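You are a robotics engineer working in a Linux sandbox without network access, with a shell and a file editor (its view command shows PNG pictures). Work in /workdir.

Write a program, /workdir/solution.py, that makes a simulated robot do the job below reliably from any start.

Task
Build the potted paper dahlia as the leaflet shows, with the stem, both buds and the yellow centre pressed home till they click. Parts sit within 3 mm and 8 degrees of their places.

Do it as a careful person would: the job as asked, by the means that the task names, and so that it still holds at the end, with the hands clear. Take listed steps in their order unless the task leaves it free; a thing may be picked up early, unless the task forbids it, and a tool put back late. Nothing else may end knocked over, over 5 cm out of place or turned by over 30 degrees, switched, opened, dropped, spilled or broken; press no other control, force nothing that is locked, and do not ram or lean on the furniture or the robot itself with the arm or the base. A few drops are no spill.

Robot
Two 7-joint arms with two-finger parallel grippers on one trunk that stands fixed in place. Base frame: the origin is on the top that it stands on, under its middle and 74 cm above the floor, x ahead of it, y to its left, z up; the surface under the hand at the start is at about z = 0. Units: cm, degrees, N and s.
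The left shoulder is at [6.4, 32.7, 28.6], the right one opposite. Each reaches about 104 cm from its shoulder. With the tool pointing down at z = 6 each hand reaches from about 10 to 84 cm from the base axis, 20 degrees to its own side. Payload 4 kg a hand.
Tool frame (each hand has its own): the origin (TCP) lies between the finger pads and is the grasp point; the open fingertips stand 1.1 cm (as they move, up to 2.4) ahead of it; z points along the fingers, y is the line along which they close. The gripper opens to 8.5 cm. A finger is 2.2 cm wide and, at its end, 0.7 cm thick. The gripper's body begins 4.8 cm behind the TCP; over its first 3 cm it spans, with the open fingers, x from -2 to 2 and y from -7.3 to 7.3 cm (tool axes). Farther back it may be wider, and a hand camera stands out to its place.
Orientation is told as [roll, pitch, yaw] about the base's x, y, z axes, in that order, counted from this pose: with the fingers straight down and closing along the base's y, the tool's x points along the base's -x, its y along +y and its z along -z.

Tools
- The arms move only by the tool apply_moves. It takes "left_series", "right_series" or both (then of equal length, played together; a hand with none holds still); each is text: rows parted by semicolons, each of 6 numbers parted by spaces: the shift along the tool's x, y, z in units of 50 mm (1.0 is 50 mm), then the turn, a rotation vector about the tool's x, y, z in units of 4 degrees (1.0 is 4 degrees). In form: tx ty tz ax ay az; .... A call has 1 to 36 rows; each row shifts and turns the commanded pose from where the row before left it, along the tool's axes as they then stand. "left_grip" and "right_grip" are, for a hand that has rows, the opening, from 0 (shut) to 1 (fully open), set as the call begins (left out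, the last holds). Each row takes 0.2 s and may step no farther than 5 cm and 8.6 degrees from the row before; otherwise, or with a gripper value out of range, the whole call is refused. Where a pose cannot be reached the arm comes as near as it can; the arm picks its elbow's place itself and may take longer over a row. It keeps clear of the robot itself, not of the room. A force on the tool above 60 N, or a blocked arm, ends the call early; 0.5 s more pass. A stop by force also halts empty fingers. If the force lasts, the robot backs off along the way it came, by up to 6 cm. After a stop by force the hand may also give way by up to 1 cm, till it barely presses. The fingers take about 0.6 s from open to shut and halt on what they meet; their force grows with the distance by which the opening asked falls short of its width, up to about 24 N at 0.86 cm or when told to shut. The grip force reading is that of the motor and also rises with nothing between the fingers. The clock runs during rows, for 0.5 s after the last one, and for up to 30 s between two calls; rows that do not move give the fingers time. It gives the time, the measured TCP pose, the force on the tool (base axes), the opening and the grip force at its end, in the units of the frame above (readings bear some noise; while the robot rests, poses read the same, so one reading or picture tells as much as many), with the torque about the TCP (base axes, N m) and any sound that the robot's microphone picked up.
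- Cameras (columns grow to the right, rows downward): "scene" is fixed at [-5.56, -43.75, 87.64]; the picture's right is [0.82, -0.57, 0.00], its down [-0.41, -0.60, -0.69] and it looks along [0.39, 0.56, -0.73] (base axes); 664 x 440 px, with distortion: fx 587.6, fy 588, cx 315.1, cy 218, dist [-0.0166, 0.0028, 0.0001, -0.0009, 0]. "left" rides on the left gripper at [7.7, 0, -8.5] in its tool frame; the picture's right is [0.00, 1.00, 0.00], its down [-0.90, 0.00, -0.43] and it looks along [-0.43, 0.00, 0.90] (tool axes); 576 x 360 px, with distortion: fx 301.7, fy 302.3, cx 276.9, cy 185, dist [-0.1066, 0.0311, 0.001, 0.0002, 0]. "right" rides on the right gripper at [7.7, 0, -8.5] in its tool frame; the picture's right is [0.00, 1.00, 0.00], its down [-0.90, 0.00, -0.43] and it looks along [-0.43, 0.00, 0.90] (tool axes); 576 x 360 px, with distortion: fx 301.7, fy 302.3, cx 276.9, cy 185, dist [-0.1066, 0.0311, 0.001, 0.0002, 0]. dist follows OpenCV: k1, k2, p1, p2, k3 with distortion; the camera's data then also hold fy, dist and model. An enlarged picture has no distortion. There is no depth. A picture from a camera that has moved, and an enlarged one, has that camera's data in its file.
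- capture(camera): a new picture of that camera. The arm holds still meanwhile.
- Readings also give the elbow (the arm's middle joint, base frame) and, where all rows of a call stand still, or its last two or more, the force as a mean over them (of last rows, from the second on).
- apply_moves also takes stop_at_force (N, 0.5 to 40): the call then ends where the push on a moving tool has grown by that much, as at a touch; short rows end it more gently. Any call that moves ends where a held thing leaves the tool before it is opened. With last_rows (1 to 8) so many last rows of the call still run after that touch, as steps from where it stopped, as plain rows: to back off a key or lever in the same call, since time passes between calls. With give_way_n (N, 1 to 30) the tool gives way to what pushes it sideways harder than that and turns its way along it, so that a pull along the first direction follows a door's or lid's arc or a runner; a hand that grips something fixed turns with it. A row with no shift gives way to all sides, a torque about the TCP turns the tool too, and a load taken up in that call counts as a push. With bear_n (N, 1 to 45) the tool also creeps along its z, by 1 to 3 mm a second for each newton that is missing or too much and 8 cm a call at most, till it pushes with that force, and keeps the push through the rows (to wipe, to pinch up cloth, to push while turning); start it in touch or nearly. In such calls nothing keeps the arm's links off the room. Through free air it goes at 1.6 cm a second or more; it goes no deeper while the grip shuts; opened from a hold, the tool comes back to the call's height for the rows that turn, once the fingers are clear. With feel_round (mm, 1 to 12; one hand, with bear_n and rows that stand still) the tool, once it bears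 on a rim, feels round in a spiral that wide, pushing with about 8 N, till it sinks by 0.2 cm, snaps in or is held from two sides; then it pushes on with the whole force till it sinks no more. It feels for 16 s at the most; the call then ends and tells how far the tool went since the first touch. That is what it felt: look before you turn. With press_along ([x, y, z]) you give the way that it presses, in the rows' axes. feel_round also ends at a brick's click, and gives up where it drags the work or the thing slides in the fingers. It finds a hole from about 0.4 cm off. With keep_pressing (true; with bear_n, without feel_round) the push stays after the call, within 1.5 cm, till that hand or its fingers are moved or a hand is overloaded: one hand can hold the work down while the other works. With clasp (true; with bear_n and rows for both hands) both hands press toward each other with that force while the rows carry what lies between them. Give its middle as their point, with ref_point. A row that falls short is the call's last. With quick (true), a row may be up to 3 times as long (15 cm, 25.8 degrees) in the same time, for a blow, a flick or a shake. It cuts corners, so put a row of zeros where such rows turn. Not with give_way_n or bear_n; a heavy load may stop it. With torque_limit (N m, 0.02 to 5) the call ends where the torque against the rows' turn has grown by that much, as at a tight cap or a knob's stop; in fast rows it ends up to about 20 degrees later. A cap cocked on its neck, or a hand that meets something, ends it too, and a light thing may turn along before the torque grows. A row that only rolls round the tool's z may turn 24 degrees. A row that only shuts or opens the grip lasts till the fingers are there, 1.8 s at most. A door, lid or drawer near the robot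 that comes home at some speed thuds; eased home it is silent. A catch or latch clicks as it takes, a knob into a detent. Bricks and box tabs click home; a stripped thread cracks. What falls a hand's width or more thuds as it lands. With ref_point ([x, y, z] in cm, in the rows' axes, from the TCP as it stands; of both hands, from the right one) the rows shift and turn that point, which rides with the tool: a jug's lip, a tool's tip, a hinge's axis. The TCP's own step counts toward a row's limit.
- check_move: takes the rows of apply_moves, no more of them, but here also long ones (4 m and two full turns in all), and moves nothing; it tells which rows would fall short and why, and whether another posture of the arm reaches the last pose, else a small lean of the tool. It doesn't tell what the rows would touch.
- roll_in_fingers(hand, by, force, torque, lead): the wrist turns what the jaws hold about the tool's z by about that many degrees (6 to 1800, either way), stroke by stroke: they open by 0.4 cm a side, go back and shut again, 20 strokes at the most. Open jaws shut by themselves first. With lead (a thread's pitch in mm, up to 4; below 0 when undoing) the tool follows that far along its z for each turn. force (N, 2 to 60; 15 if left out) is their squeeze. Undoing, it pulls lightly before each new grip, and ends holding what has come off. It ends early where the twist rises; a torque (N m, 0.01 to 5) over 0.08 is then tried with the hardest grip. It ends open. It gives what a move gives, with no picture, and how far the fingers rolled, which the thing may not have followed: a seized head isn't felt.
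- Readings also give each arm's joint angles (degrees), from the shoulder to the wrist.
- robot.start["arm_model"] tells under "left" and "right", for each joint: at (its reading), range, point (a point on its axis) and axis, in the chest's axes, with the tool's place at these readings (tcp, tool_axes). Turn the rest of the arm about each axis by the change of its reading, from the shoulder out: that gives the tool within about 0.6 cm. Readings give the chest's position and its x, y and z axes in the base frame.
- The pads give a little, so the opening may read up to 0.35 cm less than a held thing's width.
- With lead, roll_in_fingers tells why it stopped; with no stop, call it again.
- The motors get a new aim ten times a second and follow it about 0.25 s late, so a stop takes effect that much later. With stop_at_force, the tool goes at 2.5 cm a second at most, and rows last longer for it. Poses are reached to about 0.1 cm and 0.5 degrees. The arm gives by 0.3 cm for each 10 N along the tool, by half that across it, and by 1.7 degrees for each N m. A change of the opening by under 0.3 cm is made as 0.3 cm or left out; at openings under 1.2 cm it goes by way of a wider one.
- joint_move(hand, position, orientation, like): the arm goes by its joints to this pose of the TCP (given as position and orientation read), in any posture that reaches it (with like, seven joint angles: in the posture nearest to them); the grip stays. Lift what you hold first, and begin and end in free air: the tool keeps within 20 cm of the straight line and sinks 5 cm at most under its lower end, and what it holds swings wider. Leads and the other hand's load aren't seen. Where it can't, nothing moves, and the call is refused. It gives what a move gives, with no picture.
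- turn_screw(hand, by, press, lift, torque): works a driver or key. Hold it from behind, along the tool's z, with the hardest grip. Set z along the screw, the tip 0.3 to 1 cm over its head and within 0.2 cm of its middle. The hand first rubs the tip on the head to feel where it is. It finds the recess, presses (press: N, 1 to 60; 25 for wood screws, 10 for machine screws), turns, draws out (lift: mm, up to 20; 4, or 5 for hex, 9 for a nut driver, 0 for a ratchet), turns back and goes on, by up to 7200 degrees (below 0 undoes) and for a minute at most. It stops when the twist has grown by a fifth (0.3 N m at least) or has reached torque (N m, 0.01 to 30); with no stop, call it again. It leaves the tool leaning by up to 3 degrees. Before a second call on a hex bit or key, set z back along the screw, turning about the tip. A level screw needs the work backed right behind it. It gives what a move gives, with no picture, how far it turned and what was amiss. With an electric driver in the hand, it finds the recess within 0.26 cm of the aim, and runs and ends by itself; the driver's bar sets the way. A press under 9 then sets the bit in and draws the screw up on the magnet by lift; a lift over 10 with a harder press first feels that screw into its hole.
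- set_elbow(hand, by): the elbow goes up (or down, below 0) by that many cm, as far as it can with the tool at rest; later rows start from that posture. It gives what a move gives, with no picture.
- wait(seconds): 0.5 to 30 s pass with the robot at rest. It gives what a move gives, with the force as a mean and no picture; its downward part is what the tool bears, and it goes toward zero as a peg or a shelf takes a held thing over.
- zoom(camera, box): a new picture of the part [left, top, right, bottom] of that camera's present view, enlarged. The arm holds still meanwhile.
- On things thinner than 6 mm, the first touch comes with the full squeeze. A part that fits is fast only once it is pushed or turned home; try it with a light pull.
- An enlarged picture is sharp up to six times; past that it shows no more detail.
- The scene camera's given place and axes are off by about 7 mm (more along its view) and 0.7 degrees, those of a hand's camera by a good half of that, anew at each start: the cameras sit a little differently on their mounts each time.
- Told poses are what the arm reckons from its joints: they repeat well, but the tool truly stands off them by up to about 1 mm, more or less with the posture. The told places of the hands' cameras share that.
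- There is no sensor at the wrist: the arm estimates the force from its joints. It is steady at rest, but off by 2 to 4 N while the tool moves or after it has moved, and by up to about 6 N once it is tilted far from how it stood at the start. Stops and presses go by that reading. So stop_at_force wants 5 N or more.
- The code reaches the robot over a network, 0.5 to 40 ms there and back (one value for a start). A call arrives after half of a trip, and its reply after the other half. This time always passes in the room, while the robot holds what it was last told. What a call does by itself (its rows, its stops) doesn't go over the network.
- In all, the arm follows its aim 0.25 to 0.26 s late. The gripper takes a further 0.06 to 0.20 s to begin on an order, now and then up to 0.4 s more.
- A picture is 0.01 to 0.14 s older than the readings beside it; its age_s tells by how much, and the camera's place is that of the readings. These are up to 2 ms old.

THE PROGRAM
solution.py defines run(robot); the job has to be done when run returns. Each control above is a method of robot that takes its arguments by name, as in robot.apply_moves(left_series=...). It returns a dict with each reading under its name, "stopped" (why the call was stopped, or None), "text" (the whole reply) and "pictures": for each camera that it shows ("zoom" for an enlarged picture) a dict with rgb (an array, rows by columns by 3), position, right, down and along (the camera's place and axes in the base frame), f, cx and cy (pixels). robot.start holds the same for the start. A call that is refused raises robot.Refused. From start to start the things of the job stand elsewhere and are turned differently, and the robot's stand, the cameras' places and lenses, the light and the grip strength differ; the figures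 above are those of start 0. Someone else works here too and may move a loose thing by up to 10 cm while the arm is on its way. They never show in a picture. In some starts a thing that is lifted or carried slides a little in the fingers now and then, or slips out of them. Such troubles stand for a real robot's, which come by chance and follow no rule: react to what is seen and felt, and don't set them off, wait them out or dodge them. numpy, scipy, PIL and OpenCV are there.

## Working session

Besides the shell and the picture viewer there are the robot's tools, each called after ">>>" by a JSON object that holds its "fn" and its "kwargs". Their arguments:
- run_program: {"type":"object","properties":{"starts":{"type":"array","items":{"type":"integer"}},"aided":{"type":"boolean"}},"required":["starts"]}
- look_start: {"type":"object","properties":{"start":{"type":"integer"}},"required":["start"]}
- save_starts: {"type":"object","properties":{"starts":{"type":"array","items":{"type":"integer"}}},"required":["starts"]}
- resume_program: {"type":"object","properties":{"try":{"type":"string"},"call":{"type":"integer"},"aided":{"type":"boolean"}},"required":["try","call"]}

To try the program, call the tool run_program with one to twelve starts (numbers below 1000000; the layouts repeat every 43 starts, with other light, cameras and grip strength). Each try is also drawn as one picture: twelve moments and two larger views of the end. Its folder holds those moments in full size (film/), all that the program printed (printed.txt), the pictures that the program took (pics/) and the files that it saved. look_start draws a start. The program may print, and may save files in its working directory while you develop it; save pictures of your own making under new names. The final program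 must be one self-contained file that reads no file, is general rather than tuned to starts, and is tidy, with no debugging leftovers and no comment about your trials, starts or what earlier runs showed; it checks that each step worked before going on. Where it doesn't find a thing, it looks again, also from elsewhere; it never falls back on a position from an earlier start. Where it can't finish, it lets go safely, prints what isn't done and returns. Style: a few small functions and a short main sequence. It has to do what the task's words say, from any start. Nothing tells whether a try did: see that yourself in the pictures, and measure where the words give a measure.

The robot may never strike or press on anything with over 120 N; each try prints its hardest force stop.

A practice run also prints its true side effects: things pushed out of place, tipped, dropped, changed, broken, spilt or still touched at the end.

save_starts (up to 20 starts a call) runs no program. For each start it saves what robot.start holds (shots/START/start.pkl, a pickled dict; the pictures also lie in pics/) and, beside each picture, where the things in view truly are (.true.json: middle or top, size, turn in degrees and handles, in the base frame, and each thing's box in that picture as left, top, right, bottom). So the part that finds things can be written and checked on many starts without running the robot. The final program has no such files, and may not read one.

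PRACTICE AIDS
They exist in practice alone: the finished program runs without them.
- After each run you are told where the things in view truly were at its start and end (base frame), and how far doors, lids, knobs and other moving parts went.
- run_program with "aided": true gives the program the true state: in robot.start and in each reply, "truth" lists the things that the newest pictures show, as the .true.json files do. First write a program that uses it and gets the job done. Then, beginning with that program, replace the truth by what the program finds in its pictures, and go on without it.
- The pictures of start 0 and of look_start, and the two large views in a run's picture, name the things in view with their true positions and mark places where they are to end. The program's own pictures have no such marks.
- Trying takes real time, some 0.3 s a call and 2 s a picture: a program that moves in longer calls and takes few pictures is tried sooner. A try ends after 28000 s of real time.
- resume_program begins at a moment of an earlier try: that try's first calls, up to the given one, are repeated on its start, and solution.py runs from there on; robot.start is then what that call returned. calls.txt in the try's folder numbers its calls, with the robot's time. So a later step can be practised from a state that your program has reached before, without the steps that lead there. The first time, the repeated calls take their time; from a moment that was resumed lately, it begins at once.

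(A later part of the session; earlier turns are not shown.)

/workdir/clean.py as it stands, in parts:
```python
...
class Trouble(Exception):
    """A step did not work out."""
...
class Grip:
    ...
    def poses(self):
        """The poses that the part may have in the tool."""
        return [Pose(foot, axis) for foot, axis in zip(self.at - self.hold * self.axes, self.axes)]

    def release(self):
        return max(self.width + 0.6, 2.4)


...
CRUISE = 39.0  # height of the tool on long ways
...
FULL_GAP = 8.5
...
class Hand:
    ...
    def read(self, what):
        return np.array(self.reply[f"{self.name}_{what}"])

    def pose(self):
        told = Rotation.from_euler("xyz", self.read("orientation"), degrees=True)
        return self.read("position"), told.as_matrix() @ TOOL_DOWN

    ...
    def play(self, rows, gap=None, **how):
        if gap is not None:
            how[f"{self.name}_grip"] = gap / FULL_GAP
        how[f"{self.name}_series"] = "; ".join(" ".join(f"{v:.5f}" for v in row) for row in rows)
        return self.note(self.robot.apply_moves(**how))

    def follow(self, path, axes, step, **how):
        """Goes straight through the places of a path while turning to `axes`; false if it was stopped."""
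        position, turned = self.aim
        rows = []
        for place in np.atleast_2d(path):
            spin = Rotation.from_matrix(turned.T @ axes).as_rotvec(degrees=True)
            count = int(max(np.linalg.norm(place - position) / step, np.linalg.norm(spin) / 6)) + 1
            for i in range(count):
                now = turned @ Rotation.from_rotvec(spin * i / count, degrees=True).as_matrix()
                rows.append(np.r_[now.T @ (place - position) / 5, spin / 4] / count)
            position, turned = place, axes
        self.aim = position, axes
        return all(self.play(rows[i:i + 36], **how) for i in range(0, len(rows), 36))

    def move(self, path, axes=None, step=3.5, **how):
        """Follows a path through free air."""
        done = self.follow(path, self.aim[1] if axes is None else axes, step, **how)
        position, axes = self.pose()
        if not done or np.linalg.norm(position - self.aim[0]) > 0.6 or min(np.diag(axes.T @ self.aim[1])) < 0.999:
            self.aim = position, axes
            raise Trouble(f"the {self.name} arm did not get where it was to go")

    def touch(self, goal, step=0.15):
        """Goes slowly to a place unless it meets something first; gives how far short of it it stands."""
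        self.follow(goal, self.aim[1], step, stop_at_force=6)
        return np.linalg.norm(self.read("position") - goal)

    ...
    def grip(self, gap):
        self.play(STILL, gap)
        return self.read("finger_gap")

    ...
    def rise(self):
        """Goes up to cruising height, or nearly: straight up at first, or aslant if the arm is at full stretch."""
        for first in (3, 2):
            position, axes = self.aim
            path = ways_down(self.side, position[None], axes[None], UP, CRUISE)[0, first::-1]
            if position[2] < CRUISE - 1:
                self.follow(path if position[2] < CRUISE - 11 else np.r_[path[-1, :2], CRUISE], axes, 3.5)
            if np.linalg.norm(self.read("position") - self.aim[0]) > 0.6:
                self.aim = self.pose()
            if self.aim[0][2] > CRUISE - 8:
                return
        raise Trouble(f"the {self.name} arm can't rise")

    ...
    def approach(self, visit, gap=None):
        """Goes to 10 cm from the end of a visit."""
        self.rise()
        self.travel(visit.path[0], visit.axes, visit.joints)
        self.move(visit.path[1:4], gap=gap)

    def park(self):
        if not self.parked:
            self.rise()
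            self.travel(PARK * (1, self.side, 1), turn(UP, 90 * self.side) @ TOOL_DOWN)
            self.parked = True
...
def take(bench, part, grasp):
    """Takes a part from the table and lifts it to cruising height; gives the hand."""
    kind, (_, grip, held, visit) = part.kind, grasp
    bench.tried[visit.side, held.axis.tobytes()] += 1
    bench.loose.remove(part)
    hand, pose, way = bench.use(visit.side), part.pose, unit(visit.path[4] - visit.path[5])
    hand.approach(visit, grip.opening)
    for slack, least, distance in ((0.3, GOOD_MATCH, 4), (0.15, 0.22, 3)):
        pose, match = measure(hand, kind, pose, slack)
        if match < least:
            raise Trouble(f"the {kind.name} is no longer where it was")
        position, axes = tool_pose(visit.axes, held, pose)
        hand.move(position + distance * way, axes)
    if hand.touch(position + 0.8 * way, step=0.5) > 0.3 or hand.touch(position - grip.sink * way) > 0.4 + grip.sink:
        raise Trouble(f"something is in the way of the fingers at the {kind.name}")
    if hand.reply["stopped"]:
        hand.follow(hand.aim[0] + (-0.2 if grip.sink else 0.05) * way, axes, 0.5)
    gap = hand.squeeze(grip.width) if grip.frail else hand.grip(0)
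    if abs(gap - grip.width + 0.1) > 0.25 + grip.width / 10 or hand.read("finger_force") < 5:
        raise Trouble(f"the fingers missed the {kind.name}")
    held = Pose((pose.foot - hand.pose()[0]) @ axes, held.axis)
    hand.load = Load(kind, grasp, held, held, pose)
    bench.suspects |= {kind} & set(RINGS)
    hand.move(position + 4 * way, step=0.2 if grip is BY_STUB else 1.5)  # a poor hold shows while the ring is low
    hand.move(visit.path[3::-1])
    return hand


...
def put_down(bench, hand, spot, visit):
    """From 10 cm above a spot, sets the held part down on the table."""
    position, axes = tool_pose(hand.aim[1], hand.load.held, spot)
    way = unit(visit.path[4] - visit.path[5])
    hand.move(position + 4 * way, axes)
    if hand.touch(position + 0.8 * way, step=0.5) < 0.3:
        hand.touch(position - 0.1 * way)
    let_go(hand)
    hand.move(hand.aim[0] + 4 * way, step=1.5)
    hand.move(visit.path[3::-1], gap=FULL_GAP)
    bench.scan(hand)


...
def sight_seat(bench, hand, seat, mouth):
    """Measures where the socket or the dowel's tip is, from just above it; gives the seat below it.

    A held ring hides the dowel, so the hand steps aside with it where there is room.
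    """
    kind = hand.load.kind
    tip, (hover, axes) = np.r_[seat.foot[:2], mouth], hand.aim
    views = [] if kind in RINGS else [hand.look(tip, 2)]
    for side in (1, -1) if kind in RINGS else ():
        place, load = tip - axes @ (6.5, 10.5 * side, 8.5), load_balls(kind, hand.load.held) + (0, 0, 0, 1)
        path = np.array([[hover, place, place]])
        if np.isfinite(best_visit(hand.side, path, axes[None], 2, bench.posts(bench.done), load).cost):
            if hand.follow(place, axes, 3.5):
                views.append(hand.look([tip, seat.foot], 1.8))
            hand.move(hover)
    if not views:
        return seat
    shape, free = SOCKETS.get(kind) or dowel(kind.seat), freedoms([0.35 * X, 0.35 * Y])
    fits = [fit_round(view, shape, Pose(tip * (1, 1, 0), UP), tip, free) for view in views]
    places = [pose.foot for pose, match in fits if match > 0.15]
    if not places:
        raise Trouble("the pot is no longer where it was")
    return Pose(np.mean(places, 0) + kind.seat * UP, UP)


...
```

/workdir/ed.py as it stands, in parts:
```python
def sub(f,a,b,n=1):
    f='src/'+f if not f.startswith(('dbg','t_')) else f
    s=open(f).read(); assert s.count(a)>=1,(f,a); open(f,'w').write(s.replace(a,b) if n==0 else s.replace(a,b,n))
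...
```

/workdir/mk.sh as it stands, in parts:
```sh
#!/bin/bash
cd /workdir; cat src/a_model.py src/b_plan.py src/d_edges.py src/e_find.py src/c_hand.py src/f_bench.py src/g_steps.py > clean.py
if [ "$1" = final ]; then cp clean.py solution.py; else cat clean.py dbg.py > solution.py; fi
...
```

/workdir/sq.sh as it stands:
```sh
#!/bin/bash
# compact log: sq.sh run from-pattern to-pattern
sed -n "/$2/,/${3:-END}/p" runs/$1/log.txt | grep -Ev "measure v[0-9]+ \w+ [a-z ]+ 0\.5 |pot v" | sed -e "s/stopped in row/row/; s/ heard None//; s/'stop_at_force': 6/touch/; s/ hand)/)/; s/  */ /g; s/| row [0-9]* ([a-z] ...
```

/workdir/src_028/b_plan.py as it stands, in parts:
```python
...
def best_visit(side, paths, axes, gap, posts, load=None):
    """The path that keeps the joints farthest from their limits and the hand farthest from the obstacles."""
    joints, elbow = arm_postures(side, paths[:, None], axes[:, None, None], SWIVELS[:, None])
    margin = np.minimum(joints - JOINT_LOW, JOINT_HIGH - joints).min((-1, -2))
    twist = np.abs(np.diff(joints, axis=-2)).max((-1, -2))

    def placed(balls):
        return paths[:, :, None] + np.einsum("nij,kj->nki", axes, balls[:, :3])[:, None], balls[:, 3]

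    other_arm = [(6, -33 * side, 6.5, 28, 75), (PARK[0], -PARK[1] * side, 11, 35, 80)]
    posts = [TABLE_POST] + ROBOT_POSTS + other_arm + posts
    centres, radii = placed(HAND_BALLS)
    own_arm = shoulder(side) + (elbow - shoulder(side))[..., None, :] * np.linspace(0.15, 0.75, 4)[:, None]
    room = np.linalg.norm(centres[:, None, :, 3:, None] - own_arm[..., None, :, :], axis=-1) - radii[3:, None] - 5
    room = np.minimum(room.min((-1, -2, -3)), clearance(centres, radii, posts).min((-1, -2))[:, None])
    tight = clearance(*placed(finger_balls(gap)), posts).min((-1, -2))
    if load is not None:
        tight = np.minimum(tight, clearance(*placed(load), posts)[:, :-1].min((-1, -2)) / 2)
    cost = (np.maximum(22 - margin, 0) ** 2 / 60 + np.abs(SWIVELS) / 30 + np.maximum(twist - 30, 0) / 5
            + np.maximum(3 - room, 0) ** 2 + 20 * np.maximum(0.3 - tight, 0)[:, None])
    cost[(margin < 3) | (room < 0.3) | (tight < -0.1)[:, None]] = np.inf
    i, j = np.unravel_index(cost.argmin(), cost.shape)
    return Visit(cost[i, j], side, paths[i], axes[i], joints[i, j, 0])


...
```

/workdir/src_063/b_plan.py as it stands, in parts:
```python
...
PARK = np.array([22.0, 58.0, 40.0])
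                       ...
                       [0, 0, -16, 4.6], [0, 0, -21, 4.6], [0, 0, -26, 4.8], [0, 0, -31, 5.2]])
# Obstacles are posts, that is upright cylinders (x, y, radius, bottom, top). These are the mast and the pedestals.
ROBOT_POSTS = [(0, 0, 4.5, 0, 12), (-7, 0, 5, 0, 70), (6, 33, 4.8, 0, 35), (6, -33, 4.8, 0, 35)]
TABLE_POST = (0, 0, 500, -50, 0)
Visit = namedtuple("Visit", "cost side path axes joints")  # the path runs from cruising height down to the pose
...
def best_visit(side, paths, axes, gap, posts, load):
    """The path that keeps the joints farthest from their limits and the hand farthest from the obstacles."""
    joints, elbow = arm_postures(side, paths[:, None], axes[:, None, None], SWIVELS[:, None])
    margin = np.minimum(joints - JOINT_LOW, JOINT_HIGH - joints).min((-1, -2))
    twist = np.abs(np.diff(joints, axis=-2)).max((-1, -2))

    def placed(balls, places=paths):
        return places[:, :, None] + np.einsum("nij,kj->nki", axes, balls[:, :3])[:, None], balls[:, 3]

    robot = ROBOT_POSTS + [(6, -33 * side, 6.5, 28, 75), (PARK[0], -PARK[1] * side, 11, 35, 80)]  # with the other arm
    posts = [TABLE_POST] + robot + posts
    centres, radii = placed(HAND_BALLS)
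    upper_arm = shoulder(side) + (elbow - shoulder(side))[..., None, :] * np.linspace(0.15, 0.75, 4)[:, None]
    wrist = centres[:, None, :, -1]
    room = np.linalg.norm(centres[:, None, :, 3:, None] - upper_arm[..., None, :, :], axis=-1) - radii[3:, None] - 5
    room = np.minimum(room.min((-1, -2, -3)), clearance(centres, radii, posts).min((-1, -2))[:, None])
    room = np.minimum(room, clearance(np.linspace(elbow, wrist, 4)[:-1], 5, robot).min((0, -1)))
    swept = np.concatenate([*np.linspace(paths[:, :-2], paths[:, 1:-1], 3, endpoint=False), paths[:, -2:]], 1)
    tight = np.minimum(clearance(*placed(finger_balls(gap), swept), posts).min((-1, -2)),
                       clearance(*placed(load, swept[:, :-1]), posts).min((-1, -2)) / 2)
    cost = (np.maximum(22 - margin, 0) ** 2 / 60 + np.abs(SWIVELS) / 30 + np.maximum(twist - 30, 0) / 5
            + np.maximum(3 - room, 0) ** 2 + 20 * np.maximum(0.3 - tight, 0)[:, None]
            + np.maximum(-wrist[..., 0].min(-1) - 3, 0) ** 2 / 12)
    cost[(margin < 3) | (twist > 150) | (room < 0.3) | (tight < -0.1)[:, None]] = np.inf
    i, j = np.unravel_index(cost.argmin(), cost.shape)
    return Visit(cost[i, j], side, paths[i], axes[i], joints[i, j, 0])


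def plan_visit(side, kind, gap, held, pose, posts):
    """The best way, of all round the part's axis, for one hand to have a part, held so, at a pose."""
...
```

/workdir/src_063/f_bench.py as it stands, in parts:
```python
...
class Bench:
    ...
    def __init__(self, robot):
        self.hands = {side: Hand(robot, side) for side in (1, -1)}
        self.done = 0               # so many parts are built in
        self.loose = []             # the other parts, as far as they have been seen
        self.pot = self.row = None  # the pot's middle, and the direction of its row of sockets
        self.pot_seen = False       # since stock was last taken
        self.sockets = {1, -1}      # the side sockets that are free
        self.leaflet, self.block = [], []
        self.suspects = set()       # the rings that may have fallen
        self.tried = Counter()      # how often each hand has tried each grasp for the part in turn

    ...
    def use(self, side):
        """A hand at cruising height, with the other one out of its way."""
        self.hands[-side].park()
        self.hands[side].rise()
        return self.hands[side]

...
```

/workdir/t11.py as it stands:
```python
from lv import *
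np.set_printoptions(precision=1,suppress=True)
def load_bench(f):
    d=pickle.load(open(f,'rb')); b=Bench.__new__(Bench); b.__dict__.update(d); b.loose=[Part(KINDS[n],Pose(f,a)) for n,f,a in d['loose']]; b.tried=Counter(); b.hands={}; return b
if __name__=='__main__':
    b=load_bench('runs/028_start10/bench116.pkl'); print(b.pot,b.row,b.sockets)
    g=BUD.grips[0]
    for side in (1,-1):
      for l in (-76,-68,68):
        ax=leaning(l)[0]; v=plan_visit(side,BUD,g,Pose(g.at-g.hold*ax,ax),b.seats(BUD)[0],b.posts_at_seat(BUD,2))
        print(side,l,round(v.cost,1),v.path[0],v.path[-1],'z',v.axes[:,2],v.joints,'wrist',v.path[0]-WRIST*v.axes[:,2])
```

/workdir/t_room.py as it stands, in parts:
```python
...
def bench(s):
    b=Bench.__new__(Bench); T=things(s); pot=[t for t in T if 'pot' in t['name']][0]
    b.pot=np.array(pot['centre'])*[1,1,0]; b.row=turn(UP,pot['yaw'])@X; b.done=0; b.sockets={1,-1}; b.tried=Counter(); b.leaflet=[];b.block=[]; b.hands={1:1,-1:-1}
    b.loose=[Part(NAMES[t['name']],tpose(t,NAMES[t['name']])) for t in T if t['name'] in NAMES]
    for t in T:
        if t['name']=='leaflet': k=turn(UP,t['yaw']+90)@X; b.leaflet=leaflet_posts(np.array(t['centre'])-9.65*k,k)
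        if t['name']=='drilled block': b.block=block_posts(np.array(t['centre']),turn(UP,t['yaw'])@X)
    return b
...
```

```bash
cd /workdir && cat t33.py; echo ----; cat t7.py; echo ---; cat tool_layouts.py | head -30; ./sq.sh 050_start22 "\[14[0-9] " "\[180 " | head -20; grep -B6 "did not get" runs/048_start3032/log.txt | cut -c1-150
```

```text
from t11 import *
import time
b=load_bench(sorted(glob.glob('runs/048_start3036/bench*.pkl'))[1]); print(b.pot,b.done,[(p.kind.name,p.pose.foot) for p in b.loose])
for kind in RINGS:
  for foot in ((40,3.6,3.2),(20,-10,3.2),(36,12,3.2)):
    part=Part(kind,Pose(np.array(foot),-UP)); t=time.time()
    b.done=ORDER.index(kind)
    print(kind.name,foot,'direct',plan_part(b,part,b.done).cost,end=' ')
    G=fresh_grasps(b,part,(BY_STUB,),b.done); print('grasps',len(G),end=' ')
    for i,spot in enumerate(free_spots(b,part)):
        g=plan_transfer(kind,G,[spot],b.posts(b.done,part))
        if np.isfinite(g.cost): print('spot',i,spot.foot,spot.axis,'cost',round(g.cost,1),'side',g.visit.side,'held',g.held.axis,end=' '); break
    print(f'{time.time()-t:.0f}s')
----
import sys
from t_room import *
def near(b,p):
    head=p.pose.at(5.25); o=[]
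    for q in b.loose:
        if q is not p: o.append((clearance(head[None],0,part_posts(q.kind,q.pose))[0],q.kind.name))
    for n,P in (('leaflet',b.leaflet),('block',b.block),('pot',part_posts(POT,Pose(b.pot,UP)))):
        if P: o.append((clearance(head[None],0,P)[0],n))
    return [(round(float(d),1),n) for d,n in sorted(o)[:3]]
for s in (20,36,37):
    b=bench(s)
    for p in b.loose:
        if p.kind is BUD: print(s,p.pose.foot.round(1),near(b,p))
b=bench(4); p=[p for p in b.loose if p.kind is BUD][0]
a=np.radians(44+180); ax=np.array([np.cos(a)*.98,np.sin(a)*.98,.19]); p.pose=Pose(np.array([37.83,-3.84,.79])-3.15*ax,ax); print(near(b,p)); b.done=2;b.sockets=[1]
print([f"{'RL'[v.side>0]}{lean(h):.0f}/{v.cost:.0f}" for c_,h,v in plan_grasps(BUD,p.pose,b.posts(2,p),ANY_LEAN)],plan_part(b,p,2)[0])
print([(t['name'],t['centre'],t['yaw'],t['size']) for t in things(4) if t['name'] in('drilled block','leaflet')])
---
import json,pickle,glob,os,numpy as np,sys
short={'plaster-filled pot':'pot','leaf ring':'leaf','large petal ring':'L','medium petal ring':'M','small petal ring':'S','dahlia stem':'stem','dahlia bud':'bud','dahlia centre':'ctr','leaflet':'lf'}
def things(s):
    T={}
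    for c in ['scene','left','right']:
        for t in json.load(open(f'/workdir/shots/{s}/pics/000_{c}.true.json'))['things']:
            T[(t['name'],tuple(t['centre']))]=t
    return list(T.values())
if __name__=='__main__':
  for s in sorted(int(x) for x in os.listdir('shots')):
    if s<20: continue
    d=pickle.load(open(f'shots/{s}/start.pkl','rb'))
    print(s,'cam',d['pictures']['scene']['position'].round(),' '.join(f"{short[t['name']]}({t['centre'][0]:.0f},{t['centre'][1]:.0f}"+(f",t{t['tilt']}" if t['tilt'] else '')+")" for t in things(s) if t['name'] in short), d['arm_model']['left']['point'][0],d['arm_model']['right']['point'][0])
[140 283] seat v56 q 0.64 (30.37 -0.41 5.70) moved (-0.09 -0.21 0.00) 
[141 283] grip v57 bud q 0.51 F 19.6 gap 2.33 at (-0.08 0.02 1.72) lean (-68.9 0.5) tilt 0 TRUE (-2.00 -0.05 2.31) tilt 0 err (-0.04 0.05 0.17)
[143 288] entered (0.04 0.01 0.75)
[147 295] left {touch} (31.29 0.13 13.82) F (3 4 0) gap 0.0 
[148 297] left {'bear_n': 18} (31.19 0.02 13.60) F (2 1 18) gap 0.0 heard snap | None
[151 302] EXP RESULT bud True
[151 302] TAKE bud -1 cost 14.5 width 2.45 lean 50 (19.8 28.1 2.7)
[154 320] TROUBLE take the right arm did not get where it was to go
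[175 364] TAKE bud -1 cost 12.3 width 2.45 lean 40 (19.6 27.4 2.6)
[177 379] TROUBLE take the right arm did not get where it was to go
[196 420] TAKE bud -1 cost 15.8 width 2.45 lean 32 (19.6 27.1 2.6)
[199 438] measure v80 right bud 0.3 q 0.49 mid (21.71 29.72 0.80) tilt 79 az 42 ERR (0.01 0.02 0.00) tilt 80 yaw 97.0
[201 440] measure v81 right bud 0.15 q 0.50 mid (21.68 29.69 0.80) tilt 79 az 42 ERR (-0.02 -0.01 -0.00) tilt 80 yaw 97.0
[206 446] squeezed gap 2.39 force 19.8
[209 450] grip v82 bud q 0.57 F 20.1 gap 2.39 at (-0.64 -0.00 1.76) lean (33.6 1.1) tilt 81 TRUE (0.65 -0.02 3.44) tilt 80 err (-0.13 -0.02 0.07)
[211 462] carried cost 0.0 (22.9 0.4 12.1)
[214 466] seat v83 q 0.62 (24.39 0.11 5.70) moved (0.01 0.09 0.00) 
[215 466] grip v84 bud q 0.54 F 19.9 gap 2.39 at (-0.66 -0.01 1.79) lean (33.4 0.9) tilt 0 TRUE (0.60 -0.01 3.41) tilt 1 err (-0.10 -0.03 0.13)
[217 470] entered (-0.02 0.02 0.87)
[221 478] right {touch} (24.18 0.23 14.51) F (0 1 0) gap 0.0 
[140  278] seat v56 q 0.64 (30.44 -0.37 5.70) moved (-0.03 -0.09 0.00) 
[141  278] grip v57 bud q 0.52 F 16.0 gap 2.36 at (0.15 -0.00 1.71) lean (-69.6 0.1) tilt 0
[143  283] entered (-0.03 -0.05 0.76)
[147  290]     left {'stop_at_force': 6} (31.12 0.24 13.79) F (-1 -2 2) gap 0.0 heard None | stopped in row 18 (left hand): FORCE
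[148  293]     left {'bear_n': 18} (31.03 0.16 13.54) F (-1 -1 20) gap 0.0 heard snap | None
[151  298] TAKE bud -1 cost 13.7 width 2.45 lean 50 (20.1 28.4 2.7)
[154  316] TROUBLE take the right arm did not get where it was to go
```

```bash
cd /workdir && cat t_room.py | head -40; ls shots | tr '\n' ' '
```

```text
import sys,time
import clean as c
from clean import *
from tool_layouts import things
NAMES={'dahlia stem':STEM,'dahlia bud':BUD,'leaf ring':LEAF,'large petal ring':LARGE,'medium petal ring':MEDIUM,'small petal ring':SMALL,'dahlia centre':CENTRE}
FIX={(37.9,-3.5):44,(46.7,-20.1):90,(37.6,-15.8):82}
def tpose(t,k):
    if k is BUD and t['tilt']>=80: t=dict(t,yaw=FIX.get(tuple(t['centre'][:2]),t['yaw']))
    az,ti=np.radians([t['yaw']+180,t['tilt']]); a=np.array([np.cos(az)*np.sin(ti),np.sin(az)*np.sin(ti),np.cos(ti)])
    p=np.array(t['centre'])-a*k.length/2; p[2]=RESTS.get(k,[(0,0)])[0][0]; return Pose(p,a)
def bench(s):
    b=Bench.__new__(Bench); T=things(s); pot=[t for t in T if 'pot' in t['name']][0]
    b.pot=np.array(pot['centre'])*[1,1,0]; b.row=turn(UP,pot['yaw'])@X; b.done=0; b.sockets={1,-1}; b.tried=Counter(); b.leaflet=[];b.block=[]; b.hands={1:1,-1:-1}
    b.loose=[Part(NAMES[t['name']],tpose(t,NAMES[t['name']])) for t in T if t['name'] in NAMES]
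    for t in T:
        if t['name']=='leaflet': k=turn(UP,t['yaw']+90)@X; b.leaflet=leaflet_posts(np.array(t['centre'])-9.65*k,k)
        if t['name']=='drilled block': b.block=block_posts(np.array(t['centre']),turn(UP,t['yaw'])@X)
    return b
out=[]; cur={}
lean=lambda h:np.degrees(np.arctan2(-h.axis[0],-h.axis[2]))
def take(b,p,g): b.loose.remove(p); cur['k']=p.kind; out.append(f'[move {p.kind.name[:3]} w{g.grip.width} {lean(g.held):.0f}/{g.cost:.0f}]')
c.take=take; c.carry=lambda h,g,p:(g[0],None); c.put_down=lambda b,h,s,v:b.loose.append(Part(cur['k'],s))
def layout(s):
    b=bench(s); out.clear(); t0=time.time()
    for k in ORDER:
        make_room(b)
        P=[(plan_part(b,p,b.done),p) for p in b.loose if p.kind is k]
        if not P: out.append('absent'); b.done+=1; continue
        g,p=min(P,key=lambda p:p[0].cost); b.loose.remove(p)
        if np.isfinite(g.cost):
            v=g.visit; out.append(f"{k.name[:3]}:{'RL'[v.side>0]}{lean(g.held):.0f}/{g.cost:.0f}")
            if k is BUD: q=min(b.seats(k),key=lambda q:plan_visit(v.side,k,g.grip.release(),g.held,q,b.posts_at_seat(k,b.done)).cost); b.sockets.remove(round((q.foot-b.pot)@b.row/3))
        else: out.append(k.name+':NONE')
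        b.done+=1
    print(s,' '.join(out),f'{time.time()-t0:.0f}s',flush=True)
if __name__=='__main__':
    for s in map(int,sys.argv[1:]): layout(s)
0 1 10 11 12 13 14 15 16 17 18 19 2 20 21 22 23 24 25 26 27 28 29 3 30 31 32 33 34 35 36 37 38 39 4 40 41 42 43 44 45 48 5 6 7 8 9 91 
```

```bash
cd /workdir && cat > e61.py <<'E'
from ed import *
sub('c_hand.py','''    def follow(self, path, axes, step, **how):
        """Goes straight through the places of a path while turning to `axes`; false if it was stopped."""
        position, turned = self.aim
        rows = []
''','''    def follow(self, path, axes=None, step=3.5, **how):
        """Goes straight through the places of a path while turning to `axes`; false if it did not get to the end."""
        position, turned = self.aim
        axes, rows = turned if axes is None else axes, []
''')
sub('c_hand.py','''        return all(self.play(rows[i:i + 36], **how) for i in range(0, len(rows), 36))

    def move(self, path, axes=None, step=3.5, **how):
        """Follows a path through free air."""
        done = self.follow(path, self.aim[1] if axes is None else axes, step, **how)
        position, axes = self.pose()
        if not done or np.linalg.norm(position - self.aim[0]) > 0.6 or min(np.diag(axes.T @ self.aim[1])) < 0.999:
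            self.aim = position, axes
            raise Trouble(f"the {self.name} arm did not get where it was to go")
''','''        done = all(self.play(rows[i:i + 36], **how) for i in range(0, len(rows), 36))
        reached, turned = self.pose()
        if done and np.linalg.norm(reached - position) < 0.6 and min(np.diag(turned.T @ axes)) > 0.999:
            return True
        self.aim = reached, turned
        return False

    def move(self, path, axes=None, **how):
        """Follows a path to its end."""
        if not self.follow(path, axes, **how):
            raise Trouble(f"the {self.name} arm did not get where it was to go")
''')
sub('c_hand.py','self.follow(goal, self.aim[1], step, stop_at_force=6)','self.follow(goal, step=step, stop_at_force=6)')
sub('c_hand.py','''np.r_[path[-1, :2], CRUISE], axes, 3.5)
            if np.linalg.norm(self.read("position") - self.aim[0]) > 0.6:
                self.aim = self.pose()
''','''np.r_[path[-1, :2], CRUISE])
''')
sub('c_hand.py','''        self.move(visit.path[1:4], gap=gap)
''','''        self.move(visit.path[1:4], gap=gap)

    def leave(self, visit, gap=None):
        """Goes back up the path of a visit as far as it can; the next long way begins with rising anyhow."""
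        self.follow(visit.path[3::-1], gap=gap)
''')
sub('g_steps.py','hand.move(visit.path[3::-1])','hand.leave(visit)',0)
sub('g_steps.py','hand.move(visit.path[3::-1], gap=FULL_GAP)','hand.leave(visit, FULL_GAP)')
sub('g_steps.py','hand.follow(place, axes, 3.5)','hand.follow(place)')
sub('g_steps.py','hand.move(hover)','hand.move(hover, axes)')
sub('g_steps.py','hand.follow(hand.aim[0] + (-0.2 if grip.sink else 0.05) * way, axes, 0.5)','hand.follow(hand.aim[0] + (-0.2 if grip.sink else 0.05) * way, axes, step=0.5)')
E
cat ed.py; python3 e61.py; ./mk.sh; grep -n "follow(\|leave(" clean.py; (python3 t_room.py $(seq 0 21) > o_a.txt &  python3 t_room.py $(seq 22 42) > o_b.txt; wait); cat o_a.txt o_b.txt > o_old.txt; cat o_old.txt | cut -c1-200
```

```text
def sub(f,a,b,n=1):
    f='src/'+f if not f.startswith(('dbg','t_')) else f
    s=open(f).read(); assert s.count(a)>=1,(f,a); open(f,'w').write(s.replace(a,b) if n==0 else s.replace(a,b,n))
def between(f,a,b,new):
    f='src/'+f if not f.startswith(('dbg','t_')) else f
    s=open(f).read(); i=s.index(a); j=s.index(b,i) if b else len(s); open(f,'w').write(s[:i]+new+s[j:])
1245 clean.py
671:    def follow(self, path, axes=None, step=3.5, **how):
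692:        if not self.follow(path, axes, **how):
697:        self.follow(goal, step=step, stop_at_force=6)
726:                self.follow(path if position[2] < CRUISE - 11 else np.r_[path[-1, :2], CRUISE])
758:    def leave(self, visit, gap=None):
760:        self.follow(visit.path[3::-1], gap=gap)
978:        hand.follow(hand.aim[0] + (-0.2 if grip.sink else 0.05) * way, axes, step=0.5)
986:    hand.leave(visit)
1015:    hand.leave(visit, FULL_GAP)
1083:            if hand.follow(place):
1160:    hand.leave(visit)
1181:        hand.leave(visit)
0 ste:L8/1 bud:R-68/1 bud:L-76/7 lea:R-32/5 lar:L-0/0 med:L-0/0 sma:R-0/1 cen:L-78/12 27s
1 ste:R-0/1 bud:L-68/1 bud:R-76/15 lea:L-0/0 lar:L-16/1 med:R-0/0 sma:R-0/0 cen:R-78/5 29s
2 ste:R8/1 bud:L-68/4 bud:R50/5 lea:R-16/1 lar:L-16/2 med:R-0/0 sma:R-0/0 absent 25s
3 ste:R-0/1 bud:L-68/0 bud:R-76/15 lea:R-0/0 lar:R-16/2 med:R-0/0 sma:L-16/11 cen:R-70/1 25s
4 [move bud w1.0 -79/9] [move cen w2.2 -79/1] ste:R8/1 bud:L-68/2 bud:L-68/8 lea:R-0/0 lar:L-0/0 med:R-0/0 sma:R-0/0 cen:L-70/2 29s
5 [move bud w2.45 -95/9] ste:L-0/1 bud:L-76/3 bud:L50/24 lea:R-16/2 lar:L-0/0 med:R-32/10 sma:L8/4 cen:L-70/11 5s
6 [move cen w2.8 -0/6] ste:R8/1 bud:L-68/2 bud:R-68/3 lea:R-0/0 lar:L-0/0 med:L-0/0 sma:L-0/0 cen:R-70/0 27s
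7 ste:L8/1 bud:R-68/2 bud:L-68/12 lea:R-16/2 lar:L-0/0 med:R-0/0 sma:R-0/0 cen:L-70/1 24s
8 ste:L8/1 bud:R-68/1 bud:R-68/2 lea:L-0/0 lar:L-0/0 med:R-0/0 sma:R-0/1 cen:R-70/1 23s
9 ste:R8/1 bud:R-76/3 bud:L-76/13 lea:L-16/4 lar:L-16/3 med:R-0/0 sma:R-0/0 cen:R-70/0 26s
10 ste:R8/1 bud:R-76/2 [move bud w2.45 79/3] bud:L40/17 lea:R-16/1 lar:L-16/3 med:R-0/0 sma:L-8/3 cen:R-70/1 29s
11 [move cen w2.8 -0/7] ste:L-0/1 bud:R-68/1 bud:L-76/7 lea:R-0/1 lar:L-0/0 med:L-0/0 sma:R8/7 cen:R-70/0 27s
12 ste:R8/1 bud:L-68/2 bud:R-68/3 lea:L-16/2 lar:L-16/2 med:R-16/1 sma:R-0/1 absent 28s
13 ste:L8/1 bud:R-68/1 bud:L-76/2 lea:R-16/1 lar:L-0/0 med:R-0/0 sma:R-0/0 cen:L-62/10 25s
14 [move cen w2.2 -79/1] ste:R8/1 bud:L-68/2 bud:L32/10 lea:L-16/2 lar:L-0/1 med:R-0/0 sma:L-0/0 cen:L-78/10 26s
15 ste:R-0/1 bud:R-68/1 bud:R-60/10 lea:R-0/0 lar:R-16/2 med:R-0/0 sma:L8/5 cen:R-70/2 25s
16 ste:R-0/1 bud:R-68/1 bud:L-68/2 lea:R-16/1 lar:L-0/0 med:L-0/0 sma:R-0/0 cen:R-70/1 24s
17 ste:R8/1 bud:R-68/1 [move bud w2.45 -79/3] bud:R-76/5 lea:R-16/1 lar:L-0/0 med:L-0/0 sma:R-0/0 cen:L-70/1 28s
18 ste:R8/1 bud:R-68/2 bud:L-76/2 lea:L-0/0 lar:L-0/0 med:R-0/0 sma:R-0/0 cen:R-78/10 29s
19 ste:L8/1 bud:L-68/1 bud:R-76/5 lea:R-0/0 lar:L-0/0 med:L-0/0 sma:R-32/9 cen:R-78/4 27s
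20 [move bud w1.0 79/8] ste:R8/1 bud:L-68/1 bud:L-68/1 lea:R-0/0 lar:L-0/0 med:R-0/0 sma:R-0/0 cen:L-78/3 26s
21 [move bud w2.45 -79/13] ste:L-0/1 bud:R-68/0 bud:L-76/5 lea:L-24/8 lar:L-0/0 med:R-16/1 sma:R8/3 cen:R-70/1 26s
22 [move cen w2.2 79/4] ste:L8/1 bud:L-68/2 bud:R50/15 lea:L-16/1 lar:L-0/0 med:R-0/0 sma:R-0/0 cen:R-78/7 28s
23 [move cen w2.2 -79/3] ste:R8/1 bud:R-68/0 bud:L-76/8 lea:L-16/2 lar:L-16/1 med:R-0/0 sma:R-0/0 cen:L-78/3 28s
24 ste:L-0/1 bud:R-68/1 bud:R32/8 lea:L-0/0 lar:L-0/0 med:R-0/0 sma:R-0/3 cen:R-70/0 27s
25 ste:R8/1 bud:R-76/2 bud:R40/8 lea:L-0/1 lar:L-0/0 med:L-0/0 absent absent 18s
26 [move cen w2.2 79/4] ste:L-0/1 bud:R-68/1 bud:L-76/4 lea:R-32/5 lar:L-0/0 med:R-0/0 sma:R8/2 cen:L-78/2 28s
27 ste:R-0/1 bud:R-68/1 [move bud w2.45 -79/1] bud:R24/18 lea:R-16/1 lar:L-0/0 med:L-0/0 sma:R-0/0 cen:L-70/1 30s
28 ste:R-0/1 bud:L-76/2 bud:R-76/10 lea:R-16/1 lar:L-0/0 med:R-0/0 sma:R-0/0 cen:R-78/5 23s
29 [move cen w2.2 79/2] ste:L8/1 bud:R-68/1 bud:L-68/9 lea:L-16/1 lar:L-0/0 med:R-0/1 sma:R-0/0 cen:R-78/10 24s
30 ste:L8/1 bud:L-68/3 bud:R60/24 lea:L-16/3 lar:L-0/0 med:L-0/0 sma:R-0/0 cen:R-70/5 26s
31 ste:L8/1 bud:R-76/9 bud:R-76/15 lea:L-16/1 lar:L-0/0 med:R-0/1 sma:R-0/0 cen:R-70/2 29s
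32 ste:L8/1 bud:R-68/0 [move bud w2.45 -79/0] bud:R32/16 lea:L-0/0 lar:L-0/0 med:L16/2 sma:R8/2 cen:R-70/0 28s
33 ste:R8/1 bud:R-76/1 bud:R24/15 lea:R-16/2 lar:R-16/1 med:R-0/0 sma:R-0/0 cen:R-78/2 31s
34 ste:R8/1 bud:L-68/1 bud:R-68/4 lea:L-16/2 lar:L-0/0 med:L-0/0 sma:R-0/0 cen:R-78/4 27s
35 ste:L-0/1 bud:R-68/1 bud:L-68/2 lea:L-16/1 lar:L-0/0 med:L-0/0 sma:R-0/0 cen:L-70/1 24s
36 ste:R8/1 [move bud w6.15 -0/15] bud:L-68/2 bud:R-68/15 lea:L-0/1 lar:L-0/0 med:L-0/0 sma:R-0/0 cen:R-78/11 27s
37 ste:L8/1 [move bud w6.15 -0/17] bud:R-68/1 bud:L-76/9 lea:L-0/1 lar:L-0/0 med:R-0/0 sma:R-0/0 cen:L-70/2 26s
38 [move cen w2.2 -79/0] ste:L8/1 bud:R-68/1 bud:L-68/2 lea:R-16/1 lar:L-0/0 med:R-0/2 sma:R-0/0 cen:L-78/2 27s
39 ste:R8/1 bud:R-68/0 bud:L-76/7 lea:L-16/1 lar:L-0/1 med:L-0/1 sma:R-8/1 cen:R-70/4 28s
40 ste:R8/1 bud:R-68/2 bud:R-60/17 lea:L-16/3 lar:L-0/1 med:L-32/10 sma:R8/4 cen:R-70/2 29s
41 [move cen w2.2 -79/7] ste:L-0/1 bud:R-76/3 bud:L-76/13 lea:L-16/2 lar:L-0/0 med:R-0/0 sma:R-0/0 cen:R-78/2 27s
42 ste:L-0/1 bud:L-76/4 [move bud w2.45 79/2] bud:L32/14 lea:L-16/1 lar:L-0/0 med:R-0/0 sma:R-0/0 cen:L-70/1 28s
```

```bash
cd /workdir && sed -n 665,765p clean.py && grep -n "def finish_in_place" -A24 src/g_steps.py
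```

```text
    def play(self, rows, gap=None, **how):
        if gap is not None:
            how[f"{self.name}_grip"] = gap / FULL_GAP
        how[f"{self.name}_series"] = "; ".join(" ".join(f"{v:.5f}" for v in row) for row in rows)
        return self.note(self.robot.apply_moves(**how))

    def follow(self, path, axes=None, step=3.5, **how):
        """Goes straight through the places of a path while turning to `axes`; false if it did not get to the end."""
        position, turned = self.aim
        axes, rows = turned if axes is None else axes, []
        for place in np.atleast_2d(path):
            spin = Rotation.from_matrix(turned.T @ axes).as_rotvec(degrees=True)
            count = int(max(np.linalg.norm(place - position) / step, np.linalg.norm(spin) / 6)) + 1
            for i in range(count):
                now = turned @ Rotation.from_rotvec(spin * i / count, degrees=True).as_matrix()
                rows.append(np.r_[now.T @ (place - position) / 5, spin / 4] / count)
            position, turned = place, axes
        self.aim = position, axes
        done = all(self.play(rows[i:i + 36], **how) for i in range(0, len(rows), 36))
        reached, turned = self.pose()
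        if done and np.linalg.norm(reached - position) < 0.6 and min(np.diag(turned.T @ axes)) > 0.999:
            return True
        self.aim = reached, turned
        return False

    def move(self, path, axes=None, **how):
        """Follows a path to its end."""
        if not self.follow(path, axes, **how):
            raise Trouble(f"the {self.name} arm did not get where it was to go")

    def touch(self, goal, step=0.15):
        """Goes slowly to a place unless it meets something first; gives how far short of it it stands."""
        self.follow(goal, step=step, stop_at_force=6)
        return np.linalg.norm(self.read("position") - goal)

    def press(self, force, rows=10, **how):
        """Bears straight down and then eases off."""
        down = (self.aim[1].T @ -UP).tolist()
        self.play(STILL.repeat(rows, 0), bear_n=force, press_along=down, **how)
        self.play(STILL.repeat(6, 0), bear_n=1, press_along=down)
        self.aim = self.pose()

    def grip(self, gap):
        self.play(STILL, gap)
        return self.read("finger_gap")

    def squeeze(self, width):
        """Shuts the fingers on a thing of about this width, firmly but no harder than paper bears."""
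        self.grip(width + 0.3)
        for asked in width - 8 / self.strength - np.array([0.26, 0.59]):
            gap = self.grip(asked)
            if self.read("finger_force") > 5:
                break
        return gap

    def rise(self):
        """Goes up to cruising height, or nearly: straight up at first, or aslant if the arm is at full stretch."""
        for first in (3, 2):
            position, axes = self.aim
            path = ways_down(self.side, position[None], axes[None], UP, CRUISE)[0, first::-1]
            if position[2] < CRUISE - 1:
                self.follow(path if position[2] < CRUISE - 11 else np.r_[path[-1, :2], CRUISE])
            if self.aim[0][2] > CRUISE - 8:
                return
        raise Trouble(f"the {self.name} arm can't rise")

    def travel(self, position, axes, joints=None, splits=3):
        """Goes by the joints to a pose at cruising height; in stages if the whole way is refused."""
        if joints is None:
            postures = arm_postures(self.side, position, axes, SWIVELS)[0]
            margin = np.minimum(postures - JOINT_LOW, JOINT_HIGH - postures).min(-1)
            joints = postures[(np.minimum(margin, 20) - np.abs(SWIVELS) / 10).argmax()]
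        told = Rotation.from_matrix(axes @ TOOL_DOWN).as_euler("xyz", degrees=True)
        try:
            reply = self.robot.joint_move(hand=self.name, position=position.tolist(), orientation=told.tolist(),
                                          like=joints.tolist())
        except self.robot.Refused as refusal:
            if not splits:
                raise Trouble(f"the {self.name} arm is stuck: {refusal}")
            stages = (self.read("joint angles") + joints) / 2 + np.outer(np.arange(-30, 31, 3), np.eye(7)[1])
            stage = min(stages, key=lambda stage: abs(tool_at(self.side, stage)[0][2] - CRUISE - 4))
            self.travel(*tool_at(self.side, stage), stage, splits - 1)
            return self.travel(position, axes, joints, splits - 1)
        self.aim = position, axes
        if not self.note(reply):
            raise Trouble(f"the {self.name} arm was stopped on its way")

    def approach(self, visit, gap=None):
        """Goes to 10 cm from the end of a visit."""
        self.rise()
        self.travel(visit.path[0], visit.axes, visit.joints)
        self.move(visit.path[1:4], gap=gap)

    def leave(self, visit, gap=None):
        """Goes back up the path of a visit as far as it can; the next long way begins with rising anyhow."""
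        self.follow(visit.path[3::-1], gap=gap)

    def park(self):
        if not self.parked:
            self.rise()
            self.travel(PARK * (1, self.side, 1), turn(UP, 90 * self.side) @ TOOL_DOWN)
232:def finish_in_place(bench, kind):
233-    """Looks whether a part that has left the fingers stands in its place; if so, sends it home and gives the place."""
234-    grip, posts = kind.grips[0], bench.posts_at_seat(kind, bench.done)
235-    for seat in bench.seats(kind):
236-        above = Pose(seat.at(3.0 * (kind is STEM)), UP)
237-        visit = min((plan_visit(side, kind, grip.release(), held, above, posts)
238-                     for held in grip.poses() for side in (1, -1)), key=lambda visit: np.floor(visit.cost / 5))
239-        if not np.isfinite(visit.cost):
240-            continue
241-        hand = bench.use(visit.side)
242-        hand.approach(visit, FULL_GAP)
243-        pose, match = measure(hand, kind, Pose(seat.at(0.2), UP), 0.2, rise=0.2)
244-        found = match > 0.22 and placements([hand.look()], marks_round(kind, UP)[:1], pose.foot[None], [0])[0].any()
245-        if found and kind not in RINGS:
246-            hand.clicked = False
247-            hand.grip(0)
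248-            press_home(hand, kind, pose)
249-        hand.leave(visit)
250-        if found:
251-            return pose
252-    return None
253-
254-
255-def build_in(bench, kind):
256-    """Builds in the next part."""
```

```bash
cd /workdir && cat > e62.py <<'E'
from ed import *
sub('g_steps.py','''        visit = min((plan_visit(side, kind, grip.release(), held, above, posts)
                     for held in grip.poses() for side in (1, -1)), key=lambda visit: np.floor(visit.cost / 5))
        if not np.isfinite(visit.cost):
            continue
        hand = bench.use(visit.side)
''','''        visits = [plan_visit(side, kind, grip.release(), held, above, posts) for held in grip.poses() for side in (1, -1)]
        choice = np.argmin([np.floor(visit.cost / 5) + bench.tried[i] for i, visit in enumerate(visits)])
        visit = visits[choice]
        if not np.isfinite(visit.cost):
            continue
        bench.tried[choice] += 1
        hand = bench.use(visit.side)
''')
sub('g_steps.py','''        visits = [plan_visit(side, kind, grip.release(), held, above, posts) for held in grip.poses() for side in (1, -1)]
''','''        visits = [plan_visit(side, kind, grip.release(), held, above, posts)
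                  for held in grip.poses() for side in (1, -1)]
''')
sub('f_bench.py','# how often each hand has tried each grasp for the part in turn','# how often each grasp, and each look at its seat, was tried for the part in turn')
sub('b_plan.py','''    robot = ROBOT_POSTS + [(6, -33 * side, 6.5, 28, 75), (PARK[0], -PARK[1] * side, 11, 35, 80)]  # with the other arm
''','''    other_arm = [(6, -33 * side, 6.5, 28, 75), (PARK[0], -PARK[1] * side, 11, 35, 80)]
    robot = ROBOT_POSTS + other_arm
''')
sub('b_plan.py','''These are the mast and the pedestals.
ROBOT_POSTS = [(0, 0, 4.5, 0, 12), (-7, 0, 5, 0, 70), (6, 33, 4.8, 0, 35), (6, -33, 4.8, 0, 35)]
''','''These are the mast and the shoulders.
ROBOT_POSTS = [(0, 0, 4.5, 0, 12), (-7, 0, 5, 0, 70)] + [
    (6, y, radius, bottom, 35) for y in (33, -33) for radius, bottom in ((4.8, 0), (5.8, 22))]
''')
E
python3 e62.py; ./mk.sh; (python3 t_room.py 2 5 9 10 21 22 > o_a.txt &  python3 t_room.py 27 30 31 33 40 42 > o_b.txt; wait); cat o_a.txt o_b.txt | while read l; do n=${l%% *}; echo "old $(grep "^$n " o_old.txt)"; echo "new $l"; done
```

```text
1250 clean.py
old 2 ste:R8/1 bud:L-68/4 bud:R50/5 lea:R-16/1 lar:L-16/2 med:R-0/0 sma:R-0/0 absent 25s
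new 2 ste:R8/1 bud:L-68/4 bud:R50/5 lea:R-16/1 lar:L-16/2 med:R-0/0 sma:R-0/0 absent 27s
old 5 [move bud w2.45 -95/9] ste:L-0/1 bud:L-76/3 bud:L50/24 lea:R-16/2 lar:L-0/0 med:R-32/10 sma:L8/4 cen:L-70/11 5s
new 5 [move bud w2.45 -95/9] ste:L-0/1 bud:L-76/3 bud:L50/24 lea:R-16/2 lar:L-0/0 med:R-32/10 sma:L8/4 cen:L-70/11 5s
old 9 ste:R8/1 bud:R-76/3 bud:L-76/13 lea:L-16/4 lar:L-16/3 med:R-0/0 sma:R-0/0 cen:R-70/0 26s
new 9 ste:R8/1 bud:R-76/3 bud:L-76/14 lea:L-16/4 lar:L-16/3 med:R-0/0 sma:R-0/0 cen:R-70/0 28s
old 10 ste:R8/1 bud:R-76/2 [move bud w2.45 79/3] bud:L40/17 lea:R-16/1 lar:L-16/3 med:R-0/0 sma:L-8/3 cen:R-70/1 29s
new 10 ste:R8/1 bud:R-76/2 [move bud w2.45 79/3] bud:L40/17 lea:R-16/1 lar:L-16/3 med:R-0/0 sma:L-8/3 cen:R-70/1 27s
old 21 [move bud w2.45 -79/13] ste:L-0/1 bud:R-68/0 bud:L-76/5 lea:L-24/8 lar:L-0/0 med:R-16/1 sma:R8/3 cen:R-70/1 26s
new 21 [move bud w2.45 -79/13] ste:L-0/1 bud:R-68/0 bud:L-76/5 lea:L-24/8 lar:L-0/0 med:R-16/1 sma:R8/3 cen:R-70/1 25s
old 22 [move cen w2.2 79/4] ste:L8/1 bud:L-68/2 bud:R50/15 lea:L-16/1 lar:L-0/0 med:R-0/0 sma:R-0/0 cen:R-78/7 28s
new 22 [move cen w2.2 79/4] ste:L8/1 bud:L-68/2 bud:R50/15 lea:L-16/1 lar:L-0/0 med:R-0/0 sma:R-0/0 cen:R-78/7 24s
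old 27 ste:R-0/1 bud:R-68/1 [move bud w2.45 -79/1] bud:R24/18 lea:R-16/1 lar:L-0/0 med:L-0/0 sma:R-0/0 cen:L-70/1 30s
new 27 ste:R-0/1 bud:R-68/1 [move bud w2.45 -79/1] bud:R24/18 lea:R-16/1 lar:L-0/0 med:L-0/0 sma:R-0/0 cen:L-70/1 26s
old 30 ste:L8/1 bud:L-68/3 bud:R60/24 lea:L-16/3 lar:L-0/0 med:L-0/0 sma:R-0/0 cen:R-70/5 26s
new 30 ste:L8/1 bud:L-68/3 bud:R60/24 lea:L-16/3 lar:L-0/0 med:L-0/0 sma:R-0/0 cen:R-70/5 20s
old 31 ste:L8/1 bud:R-76/9 bud:R-76/15 lea:L-16/1 lar:L-0/0 med:R-0/1 sma:R-0/0 cen:R-70/2 29s
new 31 ste:L8/1 bud:R-76/9 bud:R-76/15 lea:L-16/1 lar:L-0/0 med:R-0/1 sma:R-0/0 cen:R-70/2 22s
old 33 ste:R8/1 bud:R-76/1 bud:R24/15 lea:R-16/2 lar:R-16/1 med:R-0/0 sma:R-0/0 cen:R-78/2 31s
new 33 ste:R8/1 bud:R-76/1 bud:R24/15 lea:R-16/2 lar:R-16/1 med:R-0/0 sma:R-0/0 cen:R-78/2 24s
old 40 ste:R8/1 bud:R-68/2 bud:R-60/17 lea:L-16/3 lar:L-0/1 med:L-32/10 sma:R8/4 cen:R-70/2 29s
new 40 ste:R8/1 bud:R-68/2 bud:R-60/17 lea:L-16/3 lar:L-0/1 med:L-32/10 sma:R8/4 cen:R-70/2 24s
old 42 ste:L-0/1 bud:L-76/4 [move bud w2.45 79/2] bud:L32/14 lea:L-16/1 lar:L-0/0 med:R-0/0 sma:R-0/0 cen:L-70/1 28s
new 42 ste:L-0/1 bud:L-76/4 [move bud w2.45 79/2] bud:L32/14 lea:L-16/1 lar:L-0/0 med:R-0/0 sma:R-0/0 cen:L-70/1 23s
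```

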